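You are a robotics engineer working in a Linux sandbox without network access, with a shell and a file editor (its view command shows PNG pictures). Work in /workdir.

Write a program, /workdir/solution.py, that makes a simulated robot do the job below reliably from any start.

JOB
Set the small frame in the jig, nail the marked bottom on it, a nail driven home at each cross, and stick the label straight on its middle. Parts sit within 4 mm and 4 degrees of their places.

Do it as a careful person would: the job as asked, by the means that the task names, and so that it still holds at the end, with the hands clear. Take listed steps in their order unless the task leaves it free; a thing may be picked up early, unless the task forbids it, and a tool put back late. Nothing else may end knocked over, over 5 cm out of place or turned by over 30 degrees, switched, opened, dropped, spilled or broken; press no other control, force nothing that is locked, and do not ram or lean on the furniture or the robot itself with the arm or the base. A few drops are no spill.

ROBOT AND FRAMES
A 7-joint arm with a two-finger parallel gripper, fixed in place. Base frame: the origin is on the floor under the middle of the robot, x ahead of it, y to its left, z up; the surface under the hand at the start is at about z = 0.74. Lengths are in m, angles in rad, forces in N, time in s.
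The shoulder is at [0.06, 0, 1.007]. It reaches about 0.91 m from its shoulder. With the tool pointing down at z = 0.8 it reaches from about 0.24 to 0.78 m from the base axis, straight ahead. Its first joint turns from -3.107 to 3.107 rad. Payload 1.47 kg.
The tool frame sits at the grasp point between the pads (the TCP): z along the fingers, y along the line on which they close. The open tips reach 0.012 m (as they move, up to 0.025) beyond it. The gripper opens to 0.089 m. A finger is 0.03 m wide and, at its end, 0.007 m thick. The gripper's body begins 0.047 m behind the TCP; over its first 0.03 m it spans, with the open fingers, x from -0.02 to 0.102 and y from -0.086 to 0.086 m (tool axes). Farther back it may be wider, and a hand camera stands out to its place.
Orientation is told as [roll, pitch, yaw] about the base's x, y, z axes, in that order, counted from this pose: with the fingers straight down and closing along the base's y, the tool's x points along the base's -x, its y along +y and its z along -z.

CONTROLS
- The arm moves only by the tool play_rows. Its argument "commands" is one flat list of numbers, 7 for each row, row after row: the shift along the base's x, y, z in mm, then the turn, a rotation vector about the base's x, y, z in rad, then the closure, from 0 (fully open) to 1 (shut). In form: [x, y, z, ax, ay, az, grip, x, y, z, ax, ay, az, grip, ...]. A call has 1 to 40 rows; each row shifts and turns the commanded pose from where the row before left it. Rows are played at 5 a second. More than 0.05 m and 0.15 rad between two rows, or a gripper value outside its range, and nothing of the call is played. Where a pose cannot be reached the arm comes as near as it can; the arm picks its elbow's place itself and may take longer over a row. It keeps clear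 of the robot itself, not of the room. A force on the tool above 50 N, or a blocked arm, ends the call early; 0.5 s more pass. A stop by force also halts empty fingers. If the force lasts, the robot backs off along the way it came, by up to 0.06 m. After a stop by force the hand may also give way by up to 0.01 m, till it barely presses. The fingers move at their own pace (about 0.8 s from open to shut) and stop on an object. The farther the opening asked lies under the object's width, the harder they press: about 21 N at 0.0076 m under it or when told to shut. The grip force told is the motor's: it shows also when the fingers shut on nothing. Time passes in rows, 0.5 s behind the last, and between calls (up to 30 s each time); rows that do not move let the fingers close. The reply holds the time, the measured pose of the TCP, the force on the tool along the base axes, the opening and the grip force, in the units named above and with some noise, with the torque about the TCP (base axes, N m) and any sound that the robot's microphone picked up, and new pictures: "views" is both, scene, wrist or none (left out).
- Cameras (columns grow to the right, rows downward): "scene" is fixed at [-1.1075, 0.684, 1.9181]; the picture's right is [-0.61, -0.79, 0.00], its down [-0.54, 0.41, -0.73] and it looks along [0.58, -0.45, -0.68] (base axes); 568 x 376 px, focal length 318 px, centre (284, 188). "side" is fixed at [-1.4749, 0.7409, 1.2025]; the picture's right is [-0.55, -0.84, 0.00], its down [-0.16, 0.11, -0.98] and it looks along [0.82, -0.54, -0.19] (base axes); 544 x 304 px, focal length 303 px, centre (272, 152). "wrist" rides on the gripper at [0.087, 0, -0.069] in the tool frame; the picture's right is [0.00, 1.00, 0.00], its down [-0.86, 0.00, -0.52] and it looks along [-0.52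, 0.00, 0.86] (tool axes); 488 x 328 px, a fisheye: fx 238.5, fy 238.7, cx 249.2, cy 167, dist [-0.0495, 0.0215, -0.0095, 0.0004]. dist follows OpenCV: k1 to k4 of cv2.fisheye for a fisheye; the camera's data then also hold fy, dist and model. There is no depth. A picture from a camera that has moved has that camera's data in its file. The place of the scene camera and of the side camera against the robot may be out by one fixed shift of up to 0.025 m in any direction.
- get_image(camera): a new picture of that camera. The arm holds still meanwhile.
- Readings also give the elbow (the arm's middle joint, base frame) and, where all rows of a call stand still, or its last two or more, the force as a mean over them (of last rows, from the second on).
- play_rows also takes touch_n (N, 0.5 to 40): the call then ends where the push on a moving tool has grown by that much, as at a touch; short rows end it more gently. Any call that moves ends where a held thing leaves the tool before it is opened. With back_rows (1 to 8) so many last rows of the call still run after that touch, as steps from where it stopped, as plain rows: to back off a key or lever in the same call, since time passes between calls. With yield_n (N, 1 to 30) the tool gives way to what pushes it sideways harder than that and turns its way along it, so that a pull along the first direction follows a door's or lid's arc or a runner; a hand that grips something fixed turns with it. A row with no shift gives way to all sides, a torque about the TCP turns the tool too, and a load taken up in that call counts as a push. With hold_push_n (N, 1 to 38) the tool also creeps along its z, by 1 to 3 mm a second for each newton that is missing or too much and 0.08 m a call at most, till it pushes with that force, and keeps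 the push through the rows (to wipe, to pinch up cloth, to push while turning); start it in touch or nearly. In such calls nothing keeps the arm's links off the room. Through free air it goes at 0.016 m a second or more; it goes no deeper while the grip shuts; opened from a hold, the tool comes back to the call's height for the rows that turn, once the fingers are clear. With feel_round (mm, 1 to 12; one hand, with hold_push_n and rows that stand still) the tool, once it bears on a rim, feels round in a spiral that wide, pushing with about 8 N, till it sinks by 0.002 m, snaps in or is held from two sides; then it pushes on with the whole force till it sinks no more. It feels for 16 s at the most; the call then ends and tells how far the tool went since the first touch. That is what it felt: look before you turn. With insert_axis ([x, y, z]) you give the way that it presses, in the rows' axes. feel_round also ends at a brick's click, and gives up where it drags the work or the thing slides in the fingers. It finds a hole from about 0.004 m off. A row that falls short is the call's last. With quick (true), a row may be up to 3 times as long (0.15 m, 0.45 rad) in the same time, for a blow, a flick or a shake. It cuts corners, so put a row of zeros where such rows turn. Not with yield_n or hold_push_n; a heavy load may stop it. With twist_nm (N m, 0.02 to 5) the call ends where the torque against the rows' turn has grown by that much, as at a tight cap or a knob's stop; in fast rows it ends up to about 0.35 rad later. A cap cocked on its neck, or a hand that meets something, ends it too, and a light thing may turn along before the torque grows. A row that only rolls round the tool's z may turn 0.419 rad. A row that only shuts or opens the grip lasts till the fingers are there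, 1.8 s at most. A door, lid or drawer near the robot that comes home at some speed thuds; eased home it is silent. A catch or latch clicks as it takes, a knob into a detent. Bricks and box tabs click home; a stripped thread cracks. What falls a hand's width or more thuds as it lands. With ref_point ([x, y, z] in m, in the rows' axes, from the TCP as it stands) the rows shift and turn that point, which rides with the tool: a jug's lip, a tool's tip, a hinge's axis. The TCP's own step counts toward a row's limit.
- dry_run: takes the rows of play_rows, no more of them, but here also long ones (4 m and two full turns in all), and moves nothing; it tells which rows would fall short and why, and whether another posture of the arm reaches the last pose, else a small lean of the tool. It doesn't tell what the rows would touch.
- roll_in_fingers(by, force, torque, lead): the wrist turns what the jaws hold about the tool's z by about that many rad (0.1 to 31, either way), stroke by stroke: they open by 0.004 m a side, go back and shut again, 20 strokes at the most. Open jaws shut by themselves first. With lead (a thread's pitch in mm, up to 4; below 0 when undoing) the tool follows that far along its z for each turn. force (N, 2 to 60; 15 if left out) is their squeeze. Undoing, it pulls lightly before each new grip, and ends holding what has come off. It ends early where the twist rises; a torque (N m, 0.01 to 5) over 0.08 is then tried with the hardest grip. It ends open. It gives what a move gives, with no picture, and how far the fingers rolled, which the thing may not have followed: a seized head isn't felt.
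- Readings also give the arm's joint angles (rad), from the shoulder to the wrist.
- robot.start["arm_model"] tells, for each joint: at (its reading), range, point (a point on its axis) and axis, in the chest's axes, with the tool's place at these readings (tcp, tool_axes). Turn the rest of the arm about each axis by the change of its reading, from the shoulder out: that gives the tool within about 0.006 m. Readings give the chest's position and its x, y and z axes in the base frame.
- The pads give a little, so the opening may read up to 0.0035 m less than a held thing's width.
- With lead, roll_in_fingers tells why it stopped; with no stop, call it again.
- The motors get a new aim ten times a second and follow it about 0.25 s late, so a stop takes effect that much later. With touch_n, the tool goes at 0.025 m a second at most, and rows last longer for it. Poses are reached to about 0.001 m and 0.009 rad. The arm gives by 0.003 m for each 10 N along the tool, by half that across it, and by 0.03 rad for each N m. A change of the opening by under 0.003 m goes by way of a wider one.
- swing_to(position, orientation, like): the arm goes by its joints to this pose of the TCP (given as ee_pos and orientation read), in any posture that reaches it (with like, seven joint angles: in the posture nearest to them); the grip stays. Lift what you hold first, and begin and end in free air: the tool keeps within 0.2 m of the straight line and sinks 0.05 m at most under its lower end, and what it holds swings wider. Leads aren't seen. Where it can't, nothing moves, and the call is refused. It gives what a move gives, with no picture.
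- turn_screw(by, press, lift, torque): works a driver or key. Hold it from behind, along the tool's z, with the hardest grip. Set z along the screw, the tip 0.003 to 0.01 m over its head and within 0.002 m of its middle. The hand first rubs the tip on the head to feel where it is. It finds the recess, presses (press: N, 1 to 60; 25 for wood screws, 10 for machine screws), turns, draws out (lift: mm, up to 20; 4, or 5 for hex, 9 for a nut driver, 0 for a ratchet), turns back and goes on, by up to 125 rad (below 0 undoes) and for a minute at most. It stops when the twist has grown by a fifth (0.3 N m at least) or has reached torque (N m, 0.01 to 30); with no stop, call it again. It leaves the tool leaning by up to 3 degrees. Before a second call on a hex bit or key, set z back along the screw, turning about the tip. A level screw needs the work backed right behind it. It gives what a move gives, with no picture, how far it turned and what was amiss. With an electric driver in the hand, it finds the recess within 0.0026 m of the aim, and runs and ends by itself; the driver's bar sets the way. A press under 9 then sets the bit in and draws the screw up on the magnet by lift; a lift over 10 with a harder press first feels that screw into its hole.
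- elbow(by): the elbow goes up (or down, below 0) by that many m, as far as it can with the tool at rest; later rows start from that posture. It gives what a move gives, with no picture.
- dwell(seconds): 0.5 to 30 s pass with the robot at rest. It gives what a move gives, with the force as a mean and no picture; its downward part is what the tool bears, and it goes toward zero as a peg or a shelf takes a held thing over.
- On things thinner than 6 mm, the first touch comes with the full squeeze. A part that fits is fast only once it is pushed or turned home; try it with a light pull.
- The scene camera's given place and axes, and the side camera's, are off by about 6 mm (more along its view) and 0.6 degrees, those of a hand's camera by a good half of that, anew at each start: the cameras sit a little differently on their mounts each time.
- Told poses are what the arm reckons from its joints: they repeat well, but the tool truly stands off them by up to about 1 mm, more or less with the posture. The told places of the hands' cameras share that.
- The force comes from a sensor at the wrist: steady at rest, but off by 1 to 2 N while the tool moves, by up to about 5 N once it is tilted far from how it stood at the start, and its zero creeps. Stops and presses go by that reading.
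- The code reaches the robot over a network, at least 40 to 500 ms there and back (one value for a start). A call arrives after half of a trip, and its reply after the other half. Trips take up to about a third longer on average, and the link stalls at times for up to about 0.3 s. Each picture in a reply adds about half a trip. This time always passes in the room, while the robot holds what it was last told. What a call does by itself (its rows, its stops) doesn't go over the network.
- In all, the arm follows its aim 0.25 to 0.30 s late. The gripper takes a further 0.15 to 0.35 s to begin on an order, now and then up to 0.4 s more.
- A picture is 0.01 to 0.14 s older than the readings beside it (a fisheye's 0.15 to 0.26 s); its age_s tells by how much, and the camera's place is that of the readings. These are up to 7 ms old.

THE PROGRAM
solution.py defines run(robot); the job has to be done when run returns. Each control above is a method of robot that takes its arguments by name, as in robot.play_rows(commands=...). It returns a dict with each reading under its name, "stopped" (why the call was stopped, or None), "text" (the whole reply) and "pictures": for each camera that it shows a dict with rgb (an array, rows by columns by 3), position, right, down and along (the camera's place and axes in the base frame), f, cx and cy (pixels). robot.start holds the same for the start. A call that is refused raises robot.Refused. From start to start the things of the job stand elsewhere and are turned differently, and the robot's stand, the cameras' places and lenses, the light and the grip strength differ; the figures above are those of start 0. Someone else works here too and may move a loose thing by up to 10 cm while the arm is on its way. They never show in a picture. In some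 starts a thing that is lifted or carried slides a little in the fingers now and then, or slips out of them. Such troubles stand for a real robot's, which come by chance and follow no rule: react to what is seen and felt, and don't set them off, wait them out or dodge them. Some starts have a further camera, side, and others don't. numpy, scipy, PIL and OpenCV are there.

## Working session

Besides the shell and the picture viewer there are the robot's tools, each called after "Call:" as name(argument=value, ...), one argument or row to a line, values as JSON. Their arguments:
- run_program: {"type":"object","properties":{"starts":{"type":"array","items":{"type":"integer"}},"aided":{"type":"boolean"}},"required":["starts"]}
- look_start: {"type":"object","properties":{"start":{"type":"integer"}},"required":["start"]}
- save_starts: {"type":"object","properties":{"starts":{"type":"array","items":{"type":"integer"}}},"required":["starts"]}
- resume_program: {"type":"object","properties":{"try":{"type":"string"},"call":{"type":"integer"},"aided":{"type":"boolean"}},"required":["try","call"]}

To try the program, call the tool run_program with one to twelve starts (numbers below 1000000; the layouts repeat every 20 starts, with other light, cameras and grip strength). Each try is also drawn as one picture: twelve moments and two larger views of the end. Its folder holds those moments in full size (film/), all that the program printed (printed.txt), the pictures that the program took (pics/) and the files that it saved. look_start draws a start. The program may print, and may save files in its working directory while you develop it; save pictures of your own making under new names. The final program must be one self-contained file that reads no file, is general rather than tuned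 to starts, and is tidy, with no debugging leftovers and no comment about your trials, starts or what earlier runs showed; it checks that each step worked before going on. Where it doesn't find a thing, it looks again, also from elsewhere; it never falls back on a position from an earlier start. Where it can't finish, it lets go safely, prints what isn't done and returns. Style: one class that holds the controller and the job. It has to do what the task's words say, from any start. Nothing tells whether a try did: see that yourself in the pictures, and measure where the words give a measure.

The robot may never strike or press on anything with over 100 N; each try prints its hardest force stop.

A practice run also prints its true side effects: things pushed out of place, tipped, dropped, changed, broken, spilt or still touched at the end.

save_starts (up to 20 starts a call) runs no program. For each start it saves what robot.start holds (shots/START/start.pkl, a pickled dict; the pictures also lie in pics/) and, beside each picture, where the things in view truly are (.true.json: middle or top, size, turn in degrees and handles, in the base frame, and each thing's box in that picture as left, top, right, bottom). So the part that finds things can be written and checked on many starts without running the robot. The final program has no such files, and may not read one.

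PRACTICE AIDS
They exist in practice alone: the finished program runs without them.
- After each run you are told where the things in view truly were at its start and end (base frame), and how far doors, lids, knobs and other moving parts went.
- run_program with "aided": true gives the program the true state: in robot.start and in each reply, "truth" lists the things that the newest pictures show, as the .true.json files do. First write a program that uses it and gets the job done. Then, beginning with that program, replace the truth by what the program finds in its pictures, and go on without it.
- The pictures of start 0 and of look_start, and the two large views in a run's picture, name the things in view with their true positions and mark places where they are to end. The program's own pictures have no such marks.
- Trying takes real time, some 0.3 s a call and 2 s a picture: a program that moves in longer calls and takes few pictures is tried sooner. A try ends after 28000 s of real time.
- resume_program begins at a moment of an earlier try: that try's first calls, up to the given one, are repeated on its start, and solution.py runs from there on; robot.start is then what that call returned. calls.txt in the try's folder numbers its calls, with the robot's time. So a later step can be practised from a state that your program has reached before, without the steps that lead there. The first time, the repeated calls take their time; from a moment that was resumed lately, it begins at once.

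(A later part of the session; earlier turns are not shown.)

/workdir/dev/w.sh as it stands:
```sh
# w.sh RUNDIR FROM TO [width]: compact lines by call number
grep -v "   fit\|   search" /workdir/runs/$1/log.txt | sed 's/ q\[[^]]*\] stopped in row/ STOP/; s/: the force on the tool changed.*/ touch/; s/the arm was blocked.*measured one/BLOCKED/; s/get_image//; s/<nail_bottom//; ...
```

```bash
cd /workdir/runs; grep -l "" */log.txt | wc -l; grep "held thing left" */log.txt | awk '{split($1,a,"/"); print $2}' | sort | uniq -c; grep "held thing left" */log.txt | grep -v "nail" | cut -c1-130; echo; for s in 15 16; do bash ../dev/w.sh 092_start$s 24 300 130 | grep -v "travel\|locate<\|nail" | grep "get_image\|still_lies\|STOP\|square\|carry" | awk '{print $1,$2,$3,$4,$5,$6,$7,$8,$9,$10,$11}' | cut -c1-120 | head -70; echo; done
```

```text
143
      2 find_label<stick_label
      1 lift_by_head<g
      2 locate<find_label
      1 regrip_at_edge<fetch_stray_nail
      1 show
      2 start_nail
      2 start_nail<nail_bottom
      2 start_nail<stand_nail
      2 t102
      1 t115
      1 t131
      1 t153
      1 t160
      1 t210
      1 t239
      1 t286
      1 t366
      1 t382
      1 t87
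      1 t88
      1 t99
      5 take_frame<set_frame
      1 take_nail<stand_nail
056_start260/log.txt:14  t99 T(114.6,24.2,857.1) F(-3.1,-0.3,0.2) w0.0 g16 q[ 0.88  0.42 -0.01  1.81  0.01  0.92  0.01] stopped in
059_start260/log.txt:7  t88 T(245.6,-5.4,815.8) F(0.3,0.0,0.0) w0.0 g16 q[ 0.75  0.42 -0.13  1.96  0.08  0.77 -0.06] stopped in ro
059_start260/log.txt:17  t102 T(287.4,-5.5,815.3) F(0.1,-0.1,0.5) w0.0 g16 q[ 0.68  0.44 -0.14  1.92  0.09  0.78 -0.06] stopped in
059_start260/log.txt:61  t160 T(245.0,-45.0,816.6) F(0.1,-0.1,0.0) w0.0 g16 q[ 0.67  0.3  -0.06  2.12  0.03  0.72 -0.02] stopped i
060_start260/log.txt:7  t87 T(245.7,-5.2,815.7) F(0.1,0.2,0.0) w0.0 g16 q[ 0.75  0.42 -0.13  1.96  0.08  0.77 -0.05] stopped in ro
060_start260/log.txt:17  t102 T(287.0,-5.5,815.1) F(0.1,-0.1,0.6) w0.0 g17 q[ 0.68  0.44 -0.13  1.92  0.09  0.78 -0.06] stopped in
060_start260/log.txt:27  t115 T(203.3,-5.7,814.4) F(0.3,0.1,-0.3) w0.0 g16 q[ 0.77  0.4  -0.07  1.98  0.04  0.76 -0.03] stopped in
060_start260/log.txt:38  t131 T(245.6,-45.8,815.7) F(0.2,-0.2,0.2) w0.0 g17 q[ 0.7   0.3  -0.09  2.13  0.04  0.71 -0.04] stopped i
067_start260/log.txt:117  t239 T(118.3,33.4,861.1) F(-0.3,0.6,-1.0) w0.0 g16 q[ 0.71  0.52  0.18  1.63 -0.09  1.1  -1.43] stopped 
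069_start260/log.txt:29 show t116 T(0.2,-41.2,853.4) F(0.2,3.5,11.7) w0.0 g16 q[ 0.91  0.43  0.2   1.8  -0.02  1.1  -1.25] stopped
069_start260/log.txt:59  t153 T(81.1,-43.7,840.0) F(0.2,0.4,0.2) w0.0 g16 q[ 0.79  0.47  0.16  1.76 -0.03  1.21 -1.4 ] stopped in 
070_start11/log.txt:39 take_frame<set_frame t70 T(-130.2,-107.2,867.6) F(1.5,0.6,0.1) w0.0 g22 q[-0.86 -0.79  1.42  2.38  0.9   1.
076_start260/log.txt:8  t210 T(41.3,28.7,852.2) F(-2.7,-1.6,-1.2) w0.0 g16 q[ 1.16  0.55 -0.07  1.64 -0.28  1.07  2.02] stopped in
078_start260/log.txt:138  t382 T(78.8,-51.2,852.8) F(-5.2,-2.3,0.3) w0.0 g16 q[ 1.05  0.27  0.01  2.04 -0.36  0.94  2.07] stopped 
082_start11/log.txt:16  t286 T(3.2,-0.3,863.8) F(-0.4,-1.1,0.3) w0.0 g23 q[-0.54  0.2   0.96  2.21 -0.51  1.02  2.31] stopped in r
083_start5/log.txt:69  t366 T(127.4,9.1,837.2) F(-0.1,0.1,0.3) w0.0 g19 q[ 1.69  0.7  -0.82  1.83 -0.24  0.95  1.91] stopped in ro
084_start260/log.txt:522 lift_by_head<g t911 T(-104.1,-13.3,829.1) F(-0.6,0.4,-0.4) w0.0 g16 q[ 1.05  0.55  0.24  1.71 -0.16  0.9 
089_start11/log.txt:252 find_label<stick_label t393 T(-57.9,-5.0,1040.4) F(-0.2,-0.6,-0.1) w0.0 g23 q[ 0.39 -0.1   0.01  1.94  0. 
089_start3/log.txt:245 find_label<stick_label t410 T(-60.3,-91.5,1037.6) F(-0.1,0.0,-1.1) w0.0 g20 q[ 1.   -0.09 -0.05  1.94  0.  
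089_start5/log.txt:245 locate<find_label t432 T(219.9,9.2,950.5) F(3.2,-0.4,-4.8) w0.0 g19 q[ 0.79  0.05 -0.2   2.2  -0.02  0.46 -
089_start8/log.txt:249 locate<find_label t389 T(309.7,6.0,951.2) F(2.5,-0.5,0.3) w0.0 g21 q[-0.11 -0.   -0.27  2.17 -0.01  0.74  0
091_start260/log.txt:37 take_frame<set_frame t64 T(-51.9,-75.4,865.4) F(1.5,0.8,0.9) w0.0 g17 q[ 1.05  0.25  0.18  2.04 -0.05  0.8
092_start16/log.txt:52 take_frame<set_frame t105 T(-326.7,-174.5,863.3) F(0.5,0.5,0.1) w0.0 g18 q[ 0.93  0.55  0.73  1.76 -0.44  1
092_start16/log.txt:70 take_frame<set_frame t141 T(-326.9,-178.5,862.1) F(0.4,0.6,0.6) w0.0 g19 q[ 0.89  0.56  0.78  1.77 -0.46  1
092_start19/log.txt:37 take_frame<set_frame t69 T(-140.0,-118.9,865.2) F(2.2,2.9,-0.5) w0.0 g22 q[ 1.    0.06  0.38  2.29 -0.03  0

34 still_lies<take_frame | frame(-316.8,-154.3,763.0) y-17 t0 | bottom(-300.6,60.7,788.0) y-0 t0 |
47 still_lies<take_frame | frame(-316.8,-154.3,763.0) y-17 t0 | bottom(-300.6,60.7,788.0) y-0 t0 |
58 touch<lower_frame t111 T(6.2,-58.9,857.6) F(-1.2,0.2,-1.4) w12.0 g28 STOP 18 touch 
63 touch<lower_frame t120 T(1.2,-54.4,829.1) F(-0.1,-0.2,-1.6) w12.0 g28 STOP 9 touch 
66 touch<lower_frame t124 T(0.7,-55.0,819.7) F(-0.0,-0.1,0.9) w0.0 g22 STOP 8 touch 
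81 stand_upright<carry_bottom t148 T(-190.8,7.4,938.7) F(-0.1,-0.1,0.1) w0.0 g22    
82 stand_upright<carry_bottom t151 T(-114.6,-168.3,1038.4) F(-0.1,0.2,-0.1) w0.0 g23 q[ 0.66 -0.1 0.02
83 carry_bottom<lay_bottom t154 T(-300.9,-69.4,995.3) F(0.2,-0.1,-0.1) w0.0 g22 q[ 1.01 0.32 0.01
84 carry_bottom<lay_bottom t155 T(-300.8,-69.4,995.6) F(0.3,0.1,-0.0) w22.0 g0    
85 carry_bottom<lay_bottom t156 T(-300.8,-69.4,995.6) F(0.3,0.2,-0.1) w22.0 g0    
86 carry_bottom<lay_bottom t158 T(-298.3,-46.1,866.9) F(-0.1,0.4,-0.4) w22.0 g0    
87 still_lies<carry_bottom | frame(-1.7,0.4,775.0) y-0 t0 | bottom(-300.6,60.7,788.0) y-0 t0 |
96 stand_upright<carry_bottom t172 T(-190.8,7.5,938.2) F(-0.3,0.0,0.0) w0.0 g23    
97 stand_upright<carry_bottom t174 T(-115.0,-169.6,1038.3) F(-0.0,-0.2,0.1) w0.0 g23 q[ 0.64 -0.1 0.04
98 carry_bottom<lay_bottom t176 T(-301.2,-70.4,1000.2) F(-0.1,-0.1,-0.2) w0.0 g22 q[ 1. 0.31 0.03
99 carry_bottom<lay_bottom t178 T(-300.9,-70.2,1000.3) F(-0.1,-0.0,-0.1) w22.0 g0    
100 carry_bottom<lay_bottom t179 T(-300.9,-70.2,1000.3) F(-0.2,0.0,-0.1) w22.0 g0    
101 carry_bottom<lay_bottom t181 T(-301.3,-46.2,870.9) F(-0.2,0.4,-0.3) w22.0 g0    
102 still_lies<carry_bottom | frame(-1.7,0.4,775.0) y-0 t0 | bottom(-300.6,60.7,788.0) y-0 t0 |
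103 carry_bottom<lay_bottom t183 T(-300.9,-46.1,790.8) F(-0.1,0.1,-0.2) w22.0 g0    
104 carry_bottom<lay_bottom t185 T(-301.7,-1.1,791.3) F(0.0,0.4,0.0) w22.0 g0    
105 carry_bottom<lay_bottom t187 T(-300.8,-1.1,803.1) F(-0.1,0.1,-0.6) w22.0 g0    
106 carry_bottom<lay_bottom t188 T(-301.0,-1.2,802.7) F(-0.1,-0.0,-0.2) w6.0 g28    
107 carry_bottom<lay_bottom t190 T(-301.0,-1.2,802.8) F(0.0,-0.3,0.3) w6.0 g28    
108 carry_bottom<lay_bottom t191 T(-301.0,-1.7,852.5) F(0.1,-0.0,-1.1) w6.0 g27    
109 carry_bottom<lay_bottom t193 T(-301.1,-1.1,907.2) F(-0.3,0.0,-0.8) w6.0 g27    
110 carry_bottom<lay_bottom t197 T(0.4,-56.4,901.7) F(0.1,-0.0,-1.0) w6.0 g27    
111 touch<carry_bottom t200 T(0.3,-56.1,885.7) F(0.0,0.3,-0.8) w6.0 g27 STOP 11 touch 
112 touch<carry_bottom t201 T(0.3,-56.1,885.4) F(-0.0,0.1,-0.6) w6.0 g27    
113 let_down<carry_bottom t202 T(0.3,-56.1,885.3) F(-0.0,-0.1,-0.2) w34.0 g0    
114 let_down<carry_bottom t203 T(0.3,-56.1,885.3) F(-0.0,-0.2,-0.2) w34.0 g0    
115 let_down<carry_bottom t208 T(0.4,-75.5,814.3) F(-0.2,0.2,0.2) w34.0 g0    
116 let_down<carry_bottom t210 T(0.3,-110.6,814.3) F(0.0,0.2,-0.2) w34.0 g0    
117 let_down<carry_bottom t212 T(0.4,-111.0,913.7) F(-0.1,0.2,0.2) w34.0 g0    
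126 square_bottom<lay_bottom t226 T(0.0,-100.0,819.5) F(-0.1,0.5,0.0) w0.0 g23    
127 touch<square_bottom t229 T(-0.0,-75.0,820.1) F(0.1,-1.1,0.2) w0.0 g22 STOP 16 touch 
128 touch<square_bottom t230 T(-0.1,-75.0,820.1) F(0.2,-0.7,0.1) w0.0 g23    
129 square_bottom<lay_bottom t231 T(-0.2,-79.7,819.9) F(0.1,0.2,0.1) w0.0 g22    
130 feel_height<square_bottom t234 T(-80.1,-0.3,835.0) F(-0.2,0.1,0.1) w0.0 g23    
131 touch<feel_height t236 T(-80.1,-0.3,828.7) F(0.1,-0.3,0.8) w0.0 g22 STOP 9 touch 
133 feel_height<square_bottom t238 T(-79.4,-0.2,848.3) F(0.2,-0.0,0.4) w0.0 g22    
134 feel_height<square_bottom t240 T(79.5,-0.1,835.8) F(0.1,-0.1,0.3) w0.0 g23    
135 touch<feel_height t243 T(79.2,0.4,828.7) F(-0.0,-0.3,0.7) w0.0 g22 STOP 10 touch 
137 feel_height<square_bottom t245 T(79.4,-0.1,849.0) F(0.4,0.2,0.3) w0.0 g23    
160 touch<sn t284 T(-78.8,55.1,842.7) F(0.3,0.4,0.2) w3.2 g25 STOP 14 touch 
199 touch<sn t342 T(-78.9,-54.3,843.7) F(0.5,-0.0,0.3) w3.2 g25 STOP 13 touch 
243 touch<sn t407 T(3.7,54.4,842.7) F(-0.2,0.5,0.7) w3.2 g25 STOP 15 touch 
282 touch<sn t464 T(3.2,-54.4,842.9) F(0.0,0.3,0.8) w3.2 g25 STOP 14 touch 

34 still_lies<take_frame | frame(-339.3,-122.7,763.0) y14 t0 | bottom(-299.7,59.7,788.0) y0 t0 |
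47 still_lies<take_frame | frame(-339.3,-122.7,763.0) y14 t0 | bottom(-299.7,59.7,788.0) y0 t0 |
52 take_frame<set_frame t105 T(-326.7,-174.5,863.3) F(0.5,0.5,0.1) w0.0 g18 STOP 1: the held
65 still_lies<take_frame | frame(-338.5,-124.9,763.0) y15 t0 | bottom(-299.7,59.7,788.0) y0 t0 |
70 take_frame<set_frame t141 T(-326.9,-178.5,862.1) F(0.4,0.6,0.6) w0.0 g19 STOP 1: the held
83 still_lies<take_frame | frame(-335.0,-158.1,763.0) y20 t0 | bottom(-299.7,59.7,788.0) y0 t0 |
94 touch<lower_frame t192 T(4.3,-61.2,851.5) F(-0.7,0.1,-0.9) w12.0 g22 STOP 16 touch 
99 touch<lower_frame t202 T(-0.6,-53.8,824.4) F(0.7,-0.7,-1.7) w12.0 g23 STOP 11 touch 
102 touch<lower_frame t208 T(-0.5,-54.2,799.3) F(0.0,-0.1,-0.1) w12.0 g23 STOP 16 touch 
117 stand_upright<carry_bottom t236 T(-201.8,-9.2,940.1) F(1.6,-1.6,0.8) w0.0 g19    
118 stand_upright<carry_bottom t238 T(-157.0,-193.4,1039.9) F(0.6,0.3,-0.3) w0.0 g19 q[ 1.25 -0.1 0.04
119 carry_bottom<lay_bottom t241 T(-301.4,-70.0,1000.8) F(1.6,-2.0,1.0) w0.0 g19 q[ 1.36 0.2 0.2
120 carry_bottom<lay_bottom t242 T(-301.0,-69.8,1000.9) F(1.6,-2.0,0.6) w22.1 g0    
121 carry_bottom<lay_bottom t244 T(-301.0,-69.8,1000.9) F(1.5,-2.0,0.6) w22.1 g0    
122 carry_bottom<lay_bottom t246 T(-299.4,-45.5,872.8) F(1.4,-2.0,0.6) w22.1 g0    
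123 still_lies<carry_bottom | frame(0.1,0.3,775.0) y0 t0 | bottom(-299.7,59.7,788.0) y0 t0 |
124 carry_bottom<lay_bottom t248 T(-299.6,-46.2,792.5) F(1.4,-2.7,0.6) w22.1 g0    
125 carry_bottom<lay_bottom t252 T(-299.2,-0.2,791.9) F(1.3,-3.0,0.9) w22.1 g0    
126 carry_bottom<lay_bottom t253 T(-299.5,-0.4,803.5) F(1.1,-3.3,0.6) w22.1 g0    
127 carry_bottom<lay_bottom t255 T(-299.5,-0.6,803.7) F(1.1,-3.5,0.7) w6.0 g23    
128 carry_bottom<lay_bottom t256 T(-299.6,-0.5,803.9) F(1.2,-3.3,1.0) w6.0 g22    
129 carry_bottom<lay_bottom t258 T(-299.2,-0.7,853.0) F(1.2,-2.9,-0.1) w6.0 g22    
130 carry_bottom<lay_bottom t260 T(-299.4,-0.4,908.4) F(1.4,-1.4,-0.7) w6.0 g22    
131 carry_bottom<lay_bottom t264 T(1.6,-56.3,903.0) F(1.7,-1.6,-0.7) w6.0 g23    
132 touch<carry_bottom t268 T(1.1,-56.4,884.4) F(1.2,-1.6,0.2) w6.0 g23 STOP 12 touch 
133 touch<carry_bottom t269 T(1.1,-56.2,884.4) F(1.4,-1.7,-0.5) w6.0 g23    
134 let_down<carry_bottom t271 T(1.1,-56.3,884.3) F(1.3,-1.9,-0.1) w34.0 g0    
135 let_down<carry_bottom t272 T(1.1,-56.2,884.3) F(1.3,-2.0,0.2) w34.0 g1    
136 let_down<carry_bottom t278 T(1.5,-75.8,813.1) F(1.3,-2.1,0.4) w34.0 g0    
137 let_down<carry_bottom t280 T(0.8,-111.0,813.2) F(1.4,-1.6,0.5) w34.0 g0    
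138 let_down<carry_bottom t282 T(1.1,-111.0,913.3) F(1.8,-1.9,0.2) w34.0 g0    
147 square_bottom<lay_bottom t298 T(0.4,-99.2,821.2) F(0.2,0.0,-0.3) w0.0 g19    
148 touch<square_bottom t302 T(0.9,-75.1,821.0) F(0.1,-1.1,0.2) w0.0 g19 STOP 15 touch 
149 touch<square_bottom t303 T(0.9,-75.1,821.0) F(0.2,-0.6,-0.3) w0.0 g19    
150 square_bottom<lay_bottom t304 T(0.1,-79.8,821.4) F(0.4,-0.2,0.0) w0.0 g19    
151 feel_height<square_bottom t307 T(-80.0,-0.4,836.4) F(0.3,-0.1,-0.1) w0.0 g18    
152 touch<feel_height t310 T(-80.4,-0.3,828.6) F(0.3,-0.3,0.5) w0.0 g18 STOP 10 touch 
154 feel_height<square_bottom t312 T(-79.9,0.2,848.2) F(0.6,-0.4,-0.1) w0.0 g18    
155 feel_height<square_bottom t315 T(80.4,-0.0,836.1) F(0.4,-0.3,-0.0) w0.0 g18    
156 touch<feel_height t318 T(80.4,-0.2,828.5) F(0.3,-0.4,0.7) w0.0 g18 STOP 11 touch 
158 feel_height<square_bottom t321 T(80.6,-0.1,848.9) F(0.6,-0.3,0.6) w0.0 g19    
181 touch<sn t365 T(-77.8,56.2,845.7) F(-0.9,0.5,-0.5) w3.2 g20 STOP 11 touch 
229 touch<sn t450 T(-78.7,-53.5,844.9) F(-0.3,0.4,0.0) w3.2 g20 STOP 13 touch 
281 touch<sn t543 T(4.2,54.5,844.7) F(-0.7,0.7,0.0) w3.2 g20 STOP 12 touch 
```

```bash
cd /workdir/runs; grep -A1 "still_lies" 092_*/log.txt | grep "fit " | awk '{split($1,a,"/"); print $3, $NF}' | sort | awk '{s[$1]=s[$1]" "$2} END{for(k in s) print k, s[k]}'; sed -n '/^33 /,/^35 /p;/^46 /,/^54 /p;/^65 /,/^71 /p' 092_start16/log.txt | cut -c1-150;  sed -n '/^32 /,/^35 /p;/^86 /,/^88 /p' 092_start15/log.txt | cut -c1-150; sed -n '/^30 /,/^34 /p' 092_start16/log.txt | cut -c1-150
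```

```text
frame  0.13 0.23 0.24 0.43 0.79 0.79 0.82 0.83 0.85 0.86 0.86 0.87 0.89 0.90 0.90 0.90 0.91 0.93
label  0.52 0.57 0.58 0.62 0.69 0.70 0.80 0.82 1.00
bottom  0.55 0.75 0.85 0.90 0.91 0.91 0.92 0.93 0.93 0.96 0.97 0.98
nail  0.71 0.76 0.78 0.85 0.86 0.86 0.87 0.87 0.89 0.89 0.90 0.91 0.91 0.91 0.92 0.93 0.94 0.94 0.94 0.94 0.95 0.96 0.96 0.97 0.97 0.97 0.97 0.97 0.97 0.98 0.98 0.98 0.98 0.99 0.99 0.99 0.99 0.99 0.99 0.99 1.00 1.00 1.00 1.00 1.00 1.00 1.00 1.00 1.00 1.00 1.00 1.00 1.00 1.00 1.00 1.00 1.00 1.00 1.00 1.00 1.00 1.00 1.00 1.00 1.00 1.00 1.00
33 take_frame<set_frame t70 T(-279.6,-156.7,835.7) F(0.3,0.3,-0.3) w40.0 g0
34 still_lies<take_frame get_image  | frame(-339.3,-122.7,763.0) y14 t0 | bottom(-299.7,59.7,788.0) y0 t0 | label(328.9,98.6,816.0) y-9 t0
   fit frame (-292.1,-98.4,785.9) y13.5 t0.3 share 0.43 
35 set_frame t72 T(-279.6,-156.7,835.8) F(0.4,0.1,-0.2) w30.0 g0
46 take_frame<set_frame t95 T(-327.5,-174.9,836.9) F(0.4,0.0,-0.2) w40.0 g0
47 still_lies<take_frame get_image  | frame(-339.3,-122.7,763.0) y14 t0 | bottom(-299.7,59.7,788.0) y0 t0 | label(328.9,98.6,816.0) y-9 t0
   fit frame (-340.2,-122.7,785.7) y13.8 t0.1 share 0.91 
48 take_frame<set_frame t99 T(-328.1,-175.1,787.5) F(0.7,-0.0,-0.0) w40.0 g0
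49 take_frame<set_frame t101 T(-328.1,-175.1,787.5) F(0.5,-0.0,0.1) w12.0 g22
50 take_frame<set_frame t102 T(-328.1,-175.2,787.5) F(0.4,-0.0,0.0) w12.0 g22
51 take_frame<set_frame t104 T(-327.5,-175.5,863.5) F(0.9,0.1,-0.5) w0.0 g19
52 take_frame<set_frame t105 T(-326.7,-174.5,863.3) F(0.5,0.5,0.1) w0.0 g18 q[ 0.93  0.55  0.73  1.76 -0.44  1.    2.37] stopped in row 1: the held th
53 set_frame t107 T(-327.4,-175.4,863.0) F(0.3,0.1,-0.1) w30.0 g0
54 set_frame t108 T(-327.4,-175.4,863.0) F(0.2,0.0,-0.1) w30.0 g0
65 still_lies<take_frame get_image  | frame(-338.5,-124.9,763.0) y15 t0 | bottom(-299.7,59.7,788.0) y0 t0 | label(328.9,98.6,816.0) y-9 t0
   fit frame (-339.3,-125.1,785.7) y15.1 t0.2 share 0.93 
66 take_frame<set_frame t135 T(-325.3,-177.7,786.9) F(0.5,-0.1,-0.1) w40.0 g0
67 take_frame<set_frame t137 T(-325.3,-177.8,786.9) F(0.3,-0.3,-0.1) w12.0 g23
68 take_frame<set_frame t138 T(-325.4,-177.8,786.9) F(0.2,-0.2,0.0) w12.0 g23
69 take_frame<set_frame t140 T(-325.6,-177.5,862.1) F(0.4,-0.1,-0.4) w0.0 g19
70 take_frame<set_frame t141 T(-326.9,-178.5,862.1) F(0.4,0.6,0.6) w0.0 g19 q[ 0.89  0.56  0.78  1.77 -0.46  1.    2.37] stopped in row 1: the held th
71 set_frame t143 T(-326.1,-177.5,861.4) F(0.3,-0.1,-0.1) w30.0 g0
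32 take_frame<set_frame t56 T(-276.5,-147.0,905.0) F(-0.3,0.0,-0.1) w40.0 g0
33 take_frame<set_frame t63 T(-396.0,-191.9,830.7) F(-0.2,0.4,-0.3) w40.0 g0
34 still_lies<take_frame get_image  | frame(-316.8,-154.3,763.0) y-17 t0 | bottom(-300.6,60.7,788.0) y-0 t0 | label(284.4,68.1,816.0) y-13 t0
   fit frame (-377.4,-135.8,781.1) y-20.2 t0.5 share 0.24 
35 set_frame t64 T(-396.0,-191.8,830.8) F(-0.1,0.0,-0.1) w30.0 g0
86 carry_bottom<lay_bottom t158 T(-298.3,-46.1,866.9) F(-0.1,0.4,-0.4) w22.0 g0
87 still_lies<carry_bottom get_image  | frame(-1.7,0.4,775.0) y-0 t0 | bottom(-300.6,60.7,788.0) y-0 t0 | label(284.4,68.1,816.0) y-13 t0
   fit bottom (-302.4,59.4,785.2) y-0.2 t0.4 share 0.55 
88 stand_upright<lay_bottom t160 T(-298.3,-46.0,939.4) F(-0.2,-0.5,-0.1) w22.0 g0
30 locate<set_frame get_image  | frame(-291.2,-102.9,763.0) y13 t0 | bottom(-299.7,59.7,788.0) y0 t0 | label(328.9,98.6,816.0) y-9 t0
   fit frame (-292.3,-102.4,785.8) y13.0 t0.0 share 0.97 
   search frame (-292.3,-102.4,785.8) y13.0 t0.0
   fit frame (-292.5,-102.5,785.8) y13.0 t0.3 share 0.97 
31 take_frame<set_frame t63 T(-210.3,-124.9,918.6) F(1.3,-0.6,0.7) w40.0 g0
32 take_frame<set_frame t65 T(-210.3,-124.9,918.6) F(1.2,-0.6,0.6) w40.0 g0
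33 take_frame<set_frame t70 T(-279.6,-156.7,835.7) F(0.3,0.3,-0.3) w40.0 g0
34 still_lies<take_frame get_image  | frame(-339.3,-122.7,763.0) y14 t0 | bottom(-299.7,59.7,788.0) y0 t0 | label(328.9,98.6,816.0) y-9 t0
```

```bash
cd /workdir/runs; grep "RES" 092_start11/log.txt | cut -c1-140; bash ../dev/w.sh 092_start11 196 236 125
```

```text
RES parts 112 199.1
RES start_nail 40 calls t283 -> True w12.1 g0 None
RES start_nail 39 calls t350 -> True w12.1 g0 None
RES start_nail 24 calls t399 -> True w12.1 g0 (-2.0,53.9,814.0) t5 [0.801, 0.828] hand[-22.9   1.   54.1]
RES start_nail 45 calls t474 -> True w12.1 g0 None
RES start_nail 45 calls t550 -> True w12.1 g0 None
RES start_nail 43 calls t622 -> True w12.1 g0 None
RES   heights [20.1  0.7] 30
RES   heights [20.2  0.6] 30
RES   heights [0.6 2. ] 7
RES   heights [20.2  0.8] 30
RES   heights [20.1  0.6] 30
RES   heights [20.2  0.6] 31
RES   stray (-87.1,71.0,753.6) None
RES   stray (-106.2,70.5,753.6) None
RES   stray (4.9,47.9,804.6) (4.2,60.4,804.6)
RES lift_by_head 17 calls t1060 -> None w0.0 g22 (6.0,45.9,805.0) t88 [0.802, 0.808] hand[  5.9 -14.9  42.4]
RES   stray (4.2,60.4,804.6) (-10.7,60.7,804.6)
RES lift_by_head 17 calls t1092 -> None w0.0 g23 (7.0,43.9,805.0) t88 [0.802, 0.808] hand[-14.7 -13.7  42.8]
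RES   stray (-10.7,60.7,804.6) (2.7,60.7,804.6)
RES lift_by_head 18 calls t1124 -> None w0.0 g23 (7.0,43.9,805.0) t88 [0.802, 0.808] hand[-12.1 -15.4  41.8]
RES   stray (2.7,60.7,804.6) (-7.1,60.7,804.6)
RES lift_by_head 17 calls t1156 -> None w0.0 g23 (7.0,43.9,805.0) t88 [0.802, 0.808] hand[-10.7 -15.1  42.4]
RES   stray (236.2,-171.0,741.6) None
RES   stray (304.6,-171.7,741.6) None
RES   stray (-87.6,71.0,753.6) None
RES   stray (-100.9,70.6,753.6) None
RES   stray (115.5,-39.0,753.6) None
RES   stray (5.2,43.0,804.6) (8.2,44.2,804.6)
RES lift_by_head 13 calls t1259 -> ok w3.2 g25 (7.0,43.9,809.0) t88 [0.806, 0.812] hand[-3.3 -0.  23.3]
RES regrip_at_edge 3 calls t1267 -> None w0.0 g23 None
RES TROUBLE not every cross has a nail driven home
196 sn<stand_nail t324 T(-78.2,-52.7,838.9) F(-0.3,-3.2,11.8) w3.2 g24 n(-81.0,-53.2,815.0)t2z0.802
197 sn<stand_nail t325 T(-78.3,-52.1,838.1) F(-0.3,-4.2,12.0) w3.2 g25 n(-81.0,-53.2,815.0)t2z0.801
198 sn<stand_nail t327 T(-78.3,-52.1,838.0) F(-0.4,-4.2,11.8) w3.2 g24 n(-81.0,-53.2,814.0)t2z0.801
199 sn<stand_nail t328 T(-78.3,-52.3,837.6) F(-0.3,-3.4,12.3) w3.2 g25 n(-81.0,-53.2,814.0)t2z0.801
200 sn<stand_nail t330 T(-78.2,-52.6,837.3) F(-0.4,-3.3,11.8) w3.2 g25 n(-81.0,-53.2,814.0)t2z0.801
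201 sn<stand_nail t331 T(-78.0,-52.5,836.6) F(-0.2,-4.6,12.4) w3.2 g25 n(-81.0,-53.2,814.0)t2z0.801
202 sn<stand_nail t332 T(-78.1,-52.5,836.1) F(-0.1,-4.9,13.2) w3.2 g24 n(-81.0,-53.2,814.0)t2z0.801
203 sn<stand_nail t334 T(-78.3,-52.8,835.7) F(-0.1,-3.3,13.3) w3.2 g25 n(-81.0,-53.2,814.0)t2z0.8
204 sn<stand_nail t335 T(-78.3,-52.6,835.4) F(0.1,-4.8,14.0) w3.2 g25 n(-81.0,-53.2,813.0)t2z0.8
205 sn<stand_nail t336 T(-78.3,-52.4,835.1) F(0.1,-3.6,13.3) w3.2 g25 n(-81.0,-53.2,813.0)t2z0.8
206 sn<stand_nail t338 T(-78.3,-52.2,834.6) F(0.2,-4.8,13.3) w3.2 g24 n(-81.0,-53.2,813.0)t2z0.8
207 sn<stand_nail t339 T(-78.3,-52.7,834.4) F(0.1,-3.6,13.2) w3.2 g24 n(-81.0,-53.2,813.0)t2z0.8
208 sn<stand_nail t341 T(-78.3,-52.7,834.1) F(0.1,-3.5,12.8) w3.2 g25 n(-81.0,-53.2,813.0)t2z0.799
209 sn<stand_nail t342 T(-78.3,-52.7,834.0) F(0.1,-3.4,13.1) w3.2 g25 n(-81.0,-53.2,812.0)t2z0.799
210 sn<stand_nail t344 T(-78.1,-52.8,833.8) F(0.8,-1.0,10.6) w3.2 g25 n(-81.0,-53.2,812.0)t2z0.799
211 sn<stand_nail t345 T(-78.1,-52.7,833.8) F(-0.3,-1.5,5.3) w3.2 g25 n(-81.0,-53.2,812.0)t2z0.799
212 sn<stand_nail t347 T(-78.0,-53.0,833.8) F(0.1,-0.6,0.4) w12.1 g0 n(-81.0,-53.2,812.0)t2z0.799
213 sn<stand_nail t348 T(-78.0,-52.9,833.9) F(0.0,-0.7,0.1) w12.1 g0 n(-81.0,-53.2,812.0)t2z0.799
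214 sn<stand_nail t350 T(-77.4,-53.6,872.8) F(-0.2,-0.8,0.0) w12.1 g0 n(-81.0,-53.2,812.0)t2z0.799
215 stand_nail t350 T(-77.6,-53.5,872.6) F(-0.1,-0.8,0.1) w12.1 g0
216 take_nail<stand_nail t351 T(-77.6,-53.5,872.6) F(-0.0,-0.8,0.1) w12.1 g0
217 take_nail<stand_nail t352 T(-77.6,-53.5,872.6) F(-0.1,-0.8,0.0) w12.1 g0
218 take_nail<stand_nail t356 T(291.2,-5.7,841.1) F(-0.1,-0.5,-0.1) w12.1 g0
219 still_lies<take_nail   | frame(-1.0,0.9,775.0) y180 t0 | bottom(0.0,0.9,801.0) y0 t0 | label(295.0,120.9,816.0) y-27 t0 |
220 take_nail<stand_nail t358 T(291.2,-5.0,800.7) F(-0.1,-0.6,0.0) w12.1 g0
221 take_nail<stand_nail t359 T(291.2,-5.0,800.8) F(-0.1,-0.9,0.2) w3.2 g24
222 take_nail<stand_nail t360 T(291.2,-5.0,800.8) F(0.0,-0.9,0.2) w3.2 g24
223 take_nail<stand_nail t362 T(290.5,-5.0,816.3) F(-0.0,-1.0,0.0) w3.2 g25
224 sn<stand_nail t365 T(3.6,54.1,855.0) F(-0.1,-0.8,0.3) w3.2 g25
225 sn<stand_nail t366 T(3.7,54.1,854.9) F(-0.1,-0.8,0.3) w3.2 g25
226 touch<sn t371 T(3.5,54.3,836.9) F(0.1,-0.7,0.5) w3.2 g25 STOP 20 touch
227 touch<sn t372 T(3.5,54.3,836.9) F(0.1,-0.9,0.5) w3.2 g24
228 sn<stand_nail t373 T(3.3,53.9,836.8) F(0.1,0.3,2.0) w3.2 g25
229 sn<stand_nail t375 T(3.4,54.0,836.7) F(-0.6,-1.1,4.8) w3.2 g25
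230 sn<stand_nail t376 T(3.5,53.9,836.6) F(-0.5,-0.4,6.0) w3.2 g25
231 sn<stand_nail t377 T(3.5,54.7,836.5) F(0.2,-2.8,9.9) w3.2 g24
232 sn<stand_nail t379 T(3.5,54.7,836.5) F(0.2,-2.1,10.0) w3.2 g24 n(-2.0,54.9,817.0)t5z0.803
233 sn<stand_nail t380 T(3.5,54.8,836.5) F(0.1,-1.9,9.9) w3.2 g25 n(-2.0,54.9,817.0)t5z0.803
234 sn<stand_nail t381 T(3.1,54.9,835.2) F(-0.2,-3.4,10.4) w3.2 g24 n(-2.0,54.9,816.0)t5z0.802
235 sn<stand_nail t383 T(3.2,54.8,835.1) F(-1.2,-2.1,9.6) w3.2 g24 n(-2.0,54.9,815.0)t5z0.802
236 sn<stand_nail t384 T(3.3,54.8,834.9) F(-1.2,-1.9,9.5) w3.2 g25 n(-2.0,54.9,815.0)t5z0.802
```

```bash
cd /workdir/runs; grep "RES\|held thing" 092_start10/log.txt | cut -c1-140; grep "RES" 092_start5/log.txt | tail -4;  tail -22 092_start5/log.txt | cut -c1-130
```

```text
RES parts 110 205.8
RES start_nail 40 calls t297 -> True w12.1 g0 (-82.0,57.4,813.0) t1 [0.8, 0.826] hand[-20.1  -0.8  53.6]
RES start_nail 45 calls t381 -> True w12.1 g0 None
RES start_nail 42 calls t460 -> True w12.1 g0 (-0.7,56.6,811.0) t1 [0.798, 0.824] hand[-21.4  -1.5  55. ]
278 start_nail<stand_nail t474 T(2.6,-53.9,854.8) F(0.7,0.3,-0.4) w0.0 g23 q[ 0.94  0.1   0.1   2.27 -0.4   0.88  2.11] stopped in row 9: th
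RES start_nail 3 calls t477 -> False w0.0 g22 None
293 start_nail<stand_nail t501 T(72.7,-51.0,859.9) F(-1.1,-0.6,0.7) w0.0 g23 q[ 0.89  0.06 -0.01  2.32 -0.41  0.83  1.94] stopped in row 7: 
RES start_nail 4 calls t506 -> False w0.0 g23 None
RES start_nail 43 calls t597 -> True w12.1 g0 None
RES   stray (292.2,-170.4,740.2) None
RES   stray (232.1,-166.6,740.2) None
RES   stray (219.6,-162.0,740.2) None
RES   stray (135.5,-51.2,752.2) (132.2,-52.0,752.2)
RES lift_by_head 17 calls t694 -> None w0.0 g22 None
RES   stray (132.2,-52.0,752.2) (131.8,-55.1,752.2)
RES lift_by_head 13 calls t725 -> ok w3.6 g25 (133.6,-53.8,757.0) t87 [0.754, 0.76] hand[ 7.3 -1.3 23.2]
RES regrip_at_edge 17 calls t763 -> ok w3.2 g25 (109.6,-46.7,812.0) t5 [0.798, 0.825] hand[-14.6  -1.1  23.4]
RES start_nail 45 calls t834 -> True w12.1 g0 (80.7,57.3,811.0) t7 [0.798, 0.824] hand[-23.7  -0.8  54.7]
RES   stray (237.3,-171.7,740.2) None
RES   stray (-106.9,-73.7,752.2) None
RES   heights [19.7  0.7] 27
RES   heights [19.5  0.6] 28
RES   heights [19.7  0.7] 28
RES   heights [19.3  0.8] 27
RES   heights [19.5  0.8] 28
RES   stray (292.2,-170.4,740.2) None
RES   stray (219.5,-162.5,740.2) None
RES   stray (-104.9,73.4,752.2) None
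RES   stray (247.5,-185.9,740.2) None
RES   stray (305.6,-172.6,740.2) None
RES   stray (-86.8,73.5,752.2) None
RES   stray (-100.4,73.4,752.2) None
RES TROUBLE TimeUp()
RES   heights [20.   0.7] 28
RES   heights [19.8  0.5] 27
RES   heights [19.5  0.5] 27
RES DONE nail_bottom 684 1162.5
682 drive_nails<nail_bottom t1159 T(208.2,-151.0,790.3) F(0.7,0.6,-1.0) w44.8 g0
683 drive_nails<nail_bottom t1161 T(208.2,-151.2,790.2) F(0.9,0.7,-0.3) w44.8 g0
684 drive_nails<nail_bottom t1162 T(208.8,-152.2,879.9) F(1.3,0.7,-0.9) w44.8 g0
RES DONE nail_bottom 684 1162.5
685 stand_upright<find_label t1164 T(208.8,-151.5,938.4) F(0.8,0.5,-0.2) w44.8 g0
686 stand_upright<find_label t1166 T(222.1,-99.4,1039.4) F(1.2,0.2,-0.8) w44.8 g0 q[ 0.62 -0.1  -0.08  1.94 -0.01  1.3   0.  ] 
687 find_label<stick_label t1168 T(222.2,-99.6,1039.3) F(0.9,0.3,-0.4) w0.0 g19
688 find_label<stick_label t1169 T(222.3,-99.6,1039.3) F(0.9,0.4,-0.5) w0.0 g18
   fit label (342.5,101.0,817.7) y14.4 t0.0 share 0.65 
   search label (342.5,101.0,817.7) y14.4 t0.0
689 locate<find_label t1172 T(261.9,32.6,931.7) F(1.4,1.1,-0.4) w0.0 g18
690 locate<find_label get_image  | frame(1.1,-1.4,775.0) y180 t0 | bottom(0.4,-0.7,801.0) y-0 t0 | label(343.3,100.4,816.0) y14 t0
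691 locate<find_label t1175 T(360.4,-2.1,932.7) F(1.2,0.7,-0.3) w0.0 g18
692 locate<find_label get_image  | frame(1.1,-1.4,775.0) y180 t0 | bottom(0.4,-0.7,801.0) y-0 t0 | label(343.3,100.4,816.0) y14 t0
   fit label (343.5,100.8,816.9) y14.3 t0.0 share 0.83 
   search label (343.5,100.8,816.9) y14.3 t0.0
   fit label (343.4,100.4,816.1) y14.2 t3.6 share 0.78 
693 peel_label<stick_label t1177 T(360.3,-2.0,932.8) F(0.9,0.7,-0.3) w25.8 g0
694 peel_label<stick_label t1179 T(360.3,-2.0,932.8) F(1.0,0.7,-0.4) w25.8 g0
695 peel_label<stick_label t1182 T(356.9,48.6,893.5) F(1.0,0.7,-0.6) w25.8 g0
696 still_lies<peel_label get_image  | frame(1.1,-1.4,775.0) y180 t0 | bottom(0.4,-0.7,801.0) y-0 t0 | label(343.3,100.4,816.0) y1
   fit label (344.2,100.5,814.7) y14.4 t0.0 share 0.52 
```

```bash
cd /workdir/runs; bash ../dev/w.sh 092_start11 236 262 150; grep -n "get_image" 092_start11/log.txt | sed -n '22,34p' | sed 's/| frame[^|]*//; s/| label[^|]*//; s/| hammer[^|]*//; s/| bottom[^|]*//' | cut -c1-260
```

```text
236 sn<stand_nail t384 T(3.3,54.8,834.9) F(-1.2,-1.9,9.5) w3.2 g25 n(-2.0,54.9,815.0)t5z0.802
237 sn<stand_nail t386 T(3.3,55.1,834.8) F(-0.9,-3.9,10.6) w3.2 g25 n(-2.0,54.9,815.0)t5z0.802
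238 sn<stand_nail t387 T(3.3,55.3,834.4) F(-1.0,-2.9,10.3) w3.2 g25 n(-2.0,54.9,815.0)t5z0.802
239 sn<stand_nail t388 T(3.3,55.4,834.3) F(-1.8,-3.4,11.9) w3.2 g24 n(-2.0,54.9,815.0)t5z0.802
240 sn<stand_nail t390 T(3.4,55.4,834.0) F(-1.9,-3.2,11.7) w3.2 g25 n(-2.0,54.9,815.0)t5z0.801
241 sn<stand_nail t391 T(3.4,55.4,833.9) F(-0.8,-3.4,12.0) w3.2 g24 n(-2.0,54.9,815.0)t5z0.801
242 sn<stand_nail t393 T(3.6,55.1,833.8) F(-0.2,-1.8,8.5) w3.2 g25 n(-2.0,54.9,814.0)t5z0.801
243 sn<stand_nail t394 T(3.5,55.0,833.8) F(0.1,-0.8,3.7) w3.2 g25 n(-2.0,54.9,814.0)t5z0.801
244 sn<stand_nail t396 T(3.4,54.6,832.7) F(-0.1,-0.7,2.0) w12.1 g0 n(-2.0,53.9,814.0)t5z0.801
245 sn<stand_nail t397 T(3.5,54.8,832.7) F(-0.1,-0.8,0.5) w12.1 g0 n(-2.0,53.9,814.0)t5z0.801
246 sn<stand_nail t398 T(3.8,54.8,872.7) F(-0.6,-1.1,-0.1) w12.1 g0 n(-2.0,53.9,814.0)t5z0.801
247 stand_nail t399 T(3.9,54.6,872.5) F(-0.1,-1.0,0.2) w12.1 g0 n(-2.0,53.9,814.0)t5z0.801
248 take_nail<stand_nail t400 T(3.9,54.6,872.5) F(-0.1,-0.9,0.2) w12.1 g0 n(-2.0,53.9,814.0)t5z0.801
249 take_nail<stand_nail t401 T(3.9,54.6,872.5) F(-0.1,-0.9,0.2) w12.1 g0 n(-2.0,53.9,814.0)t5z0.801
250 take_nail<stand_nail t404 T(205.6,-45.9,840.9) F(-0.1,-0.7,-0.2) w12.1 g0
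251 still_lies<take_nail   | frame(-1.0,0.9,775.0) y180 t0 | bottom(1.0,-0.1,801.0) y0 t0 | label(295.0,120.9,816.0) y-27 t0 | hammer(308.1,-150.1,788
252 take_nail<stand_nail t406 T(205.8,-44.7,801.2) F(-0.0,-0.9,0.4) w12.1 g0
253 take_nail<stand_nail t407 T(205.7,-44.9,801.2) F(0.0,-1.1,0.5) w3.2 g25
254 take_nail<stand_nail t408 T(205.7,-44.9,801.2) F(0.0,-1.4,0.4) w3.2 g25
255 take_nail<stand_nail t410 T(205.5,-44.9,815.9) F(0.0,-0.8,0.1) w3.2 g25
256 sn<stand_nail t413 T(3.9,-54.2,855.2) F(-0.1,-1.0,0.1) w3.2 g24
257 sn<stand_nail t414 T(3.9,-54.2,855.2) F(-0.1,-1.1,0.2) w3.2 g25
258 touch<sn t418 T(3.5,-54.5,844.3) F(0.2,-0.9,0.7) w3.2 g25 STOP 13 touch
259 touch<sn t419 T(3.4,-54.5,844.3) F(-0.1,-0.9,0.6) w3.2 g25
260 sn<stand_nail t420 T(4.0,-54.7,844.1) F(-0.7,-0.6,2.8) w3.2 g25
261 sn<stand_nail t421 T(4.0,-54.6,844.0) F(0.3,-1.1,5.3) w3.2 g25
262 sn<stand_nail t422 T(3.9,-54.6,844.0) F(0.6,-0.6,7.0) w3.2 g25
124:96 locate<lay_bottom get_image  
141:110 locate<square_bottom get_image  
143:112 locate<square_bottom get_image  
154:114 locate<find_block get_image  
156:116 locate<find_block get_image  
161:118 find_block<nail_bottom get_image  
163:120 find_block<nail_bottom get_image  
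168:124 still_lies<take_nail get_image  
219:172 still_lies<take_nail get_image  
269:219 still_lies<take_nail get_image  
304:251 still_lies<take_nail get_image  
360:304 still_lies<take_nail get_image  
416:357 still_lies<take_nail get_image  
```

```bash
cd /workdir/runs; grep "n(" 092_start11/log.txt | awk '$1>=250' | grep -o "^[0-9]* \|n(-[0-9]\.[0-9],5[^ ]*\|n([0-9]\.[0-9],4[^ ]*" | paste -sd' ' | sed 's/\([0-9]*\)  \([0-9]*  \)*\([0-9]*\)  n/\3 n/g' | cut -c1-900; echo; grep "find_hammer<take_hammer get_image" 092_start11/log.txt | sed 's/| frame[^|]*//; s/| label[^|]*//; s/| hammer[^|]*//; s/| bottom[^|]*//' | cut -c1-300; grep -n "press_on\|carry_hammer" 092_start11/log.txt | grep -A12 "T(-*[0-9]\.[0-9],5[3-5]" | head -24 | cut -c1-170
```

```text
425 n(-1.0,53.9,814.0)t5z0.801 426  n(-1.0,53.9,814.0)t5z0.801 427  n(-1.0,53.9,814.0)t5z0.801 428  n(-1.0,53.9,814.0)t5z0.801 429  n(-1.0,53.9,814.0)t5z0.801 430  n(-1.0,53.9,814.0)t5z0.801 431  n(-1.0,53.9,814.0)t5z0.801 432  n(-1.0,53.9,814.0)t5z0.801 508 n(-1.0,52.9,814.0)t5z0.801 509  n(-1.0,52.9,814.0)t6z0.801 510  n(-1.0,52.9,814.0)t5z0.801 511  n(-1.0,52.9,814.0)t6z0.801 512  n(-3.0,52.9,816.0)t11z0.802 658 n(6.0,48.9,805.0)t88z0.803 678  n(6.0,48.9,805.0)t88z0.803 679  n(6.0,48.9,805.0)t88z0.803 680  n(6.0,47.9,805.0)t88z0.802 681  n(6.0,47.9,805.0)t88z0.802 682  n(6.0,47.9,805.0)t88z0.802 683  n(6.0,47.9,805.0)t88z0.802 684  n(6.0,47.9,805.0)t88z0.802 685  n(6.0,47.9,805.0)t88z0.802 686  n(6.0,47.9,805.0)t88z0.802 687  n(6.0,47.9,805.0)t88z0.802 688  n(6.0,47.9,805.0)t88z0.802 689  n(6.0,45.9,805.0)t88z0.802 690  n(6.0,45.9,805.0)t88z0.802 691  n(6.0,45.9,805.0)t88z0.802 692  n

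408 find_hammer<take_hammer get_image  | nail(1.0,-53.1,812.0) y0 t2 | nail(82.0,57.9,812.0) y0 t1 | nail(83.0,-52.1,812.0) y0 t2 | nail(-81.0,54.8,812.0) y1 t1 | nail(-79.9,-54.2,812.0) y18 t2 | nail(-1.0,53.9,814.0) y20 t5 
410 find_hammer<take_hammer get_image  
412 find_hammer<take_hammer get_image  | nail(1.0,-53.1,812.0) y0 t2 | nail(82.0,57.9,812.0) y0 t1 | nail(83.0,-52.1,812.0) y0 t2 | nail(-81.0,54.8,812.0) y1 t1 | nail(-1.0,53.9,814.0) y20 t5 
574:508 carry_hammer<press_on t777 T(0.5,55.3,879.9) F(-0.3,-0.2,-3.3) w22.9 g28 e-0.6 n(-1.0,52.9,814.0)t5z0.801
575:509 touch<press_on t780 T(0.5,55.5,875.8) F(-0.3,-0.7,-2.7) w22.9 g28 e-4.0 q[ 2.13 -0.85 -1.64  2.04 -0.93  1.22  2.46] stopped in row 9: the force on the tool chang
576:510 touch<press_on t781 T(0.7,54.5,875.7) F(-0.3,-0.2,-2.8) w22.9 g28 e-0.1 n(-1.0,52.9,814.0)t5z0.801
577:511 press_on<drive_nails t782 T(0.8,54.6,875.5) F(-0.1,0.3,2.9) w22.9 g28 e-0.3 n(-1.0,52.9,814.0)t6z0.801
578:512 press_on<drive_nails t783 T(-1.3,54.8,876.6) F(-2.0,-0.1,11.5) w22.9 g28 e4.4 n(-3.0,52.9,816.0)t11z0.802
579:513 press_on<drive_nails t785 T(1.8,52.0,865.0) F(-2.7,-0.1,4.7) w22.9 g28 e-3.6 n(1.0,52.9,805.0)t88z0.802
580:514 press_on<drive_nails t786 T(3.3,51.4,861.2) F(-0.2,-0.2,-3.2) w22.9 g28 e-3.8 n(1.0,52.9,805.0)t88z0.802
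581:515 press_on<drive_nails t787 T(4.3,50.2,857.4) F(-0.3,-0.5,-3.2) w22.9 g28 e-4.0 n(1.0,52.9,805.0)t88z0.802
582:516 press_on<drive_nails t789 T(4.2,49.4,854.3) F(-0.1,-0.4,-3.2) w22.9 g27 e-3.6 n(1.0,52.9,805.0)t88z0.802
583:517 press_on<drive_nails t790 T(4.8,48.7,853.5) F(-0.9,-0.1,2.7) w22.9 g28 e-0.8 n(2.0,52.9,804.0)t89z0.802
584:518 press_on<drive_nails t791 T(4.8,48.8,853.1) F(-0.4,-0.1,8.7) w22.9 g28 e2.4 n(2.0,52.9,804.0)t90z0.802
585:519 press_on<drive_nails t792 T(4.6,48.9,852.9) F(0.3,-0.1,14.1) w22.9 g28 e5.7 n(2.0,52.9,804.0)t90z0.802
586:520 press_on<drive_nails t794 T(4.5,49.3,852.7) F(0.0,0.1,20.5) w22.9 g28 e9.0 n(2.0,52.9,804.0)t90z0.801
587:521 press_on<drive_nails t795 T(4.8,49.5,852.6) F(-0.4,0.0,25.6) w22.9 g28 e12.5 n(2.0,52.9,804.0)t90z0.801
588:522 press_on<drive_nails t796 T(5.1,50.3,854.2) F(0.7,-0.1,34.7) w22.9 g28 e17.6 n(2.0,52.9,805.0)t88z0.802
589:523 press_on<drive_nails t798 T(5.1,50.5,854.2) F(1.5,-0.9,41.6) w22.9 g28 e21.1 n(2.0,53.9,805.0)t88z0.802
590:524 press_on<drive_nails t799 T(5.3,50.4,854.1) F(0.1,-0.0,42.9) w22.9 g28 e24.6 n(2.0,53.9,805.0)t88z0.802
```

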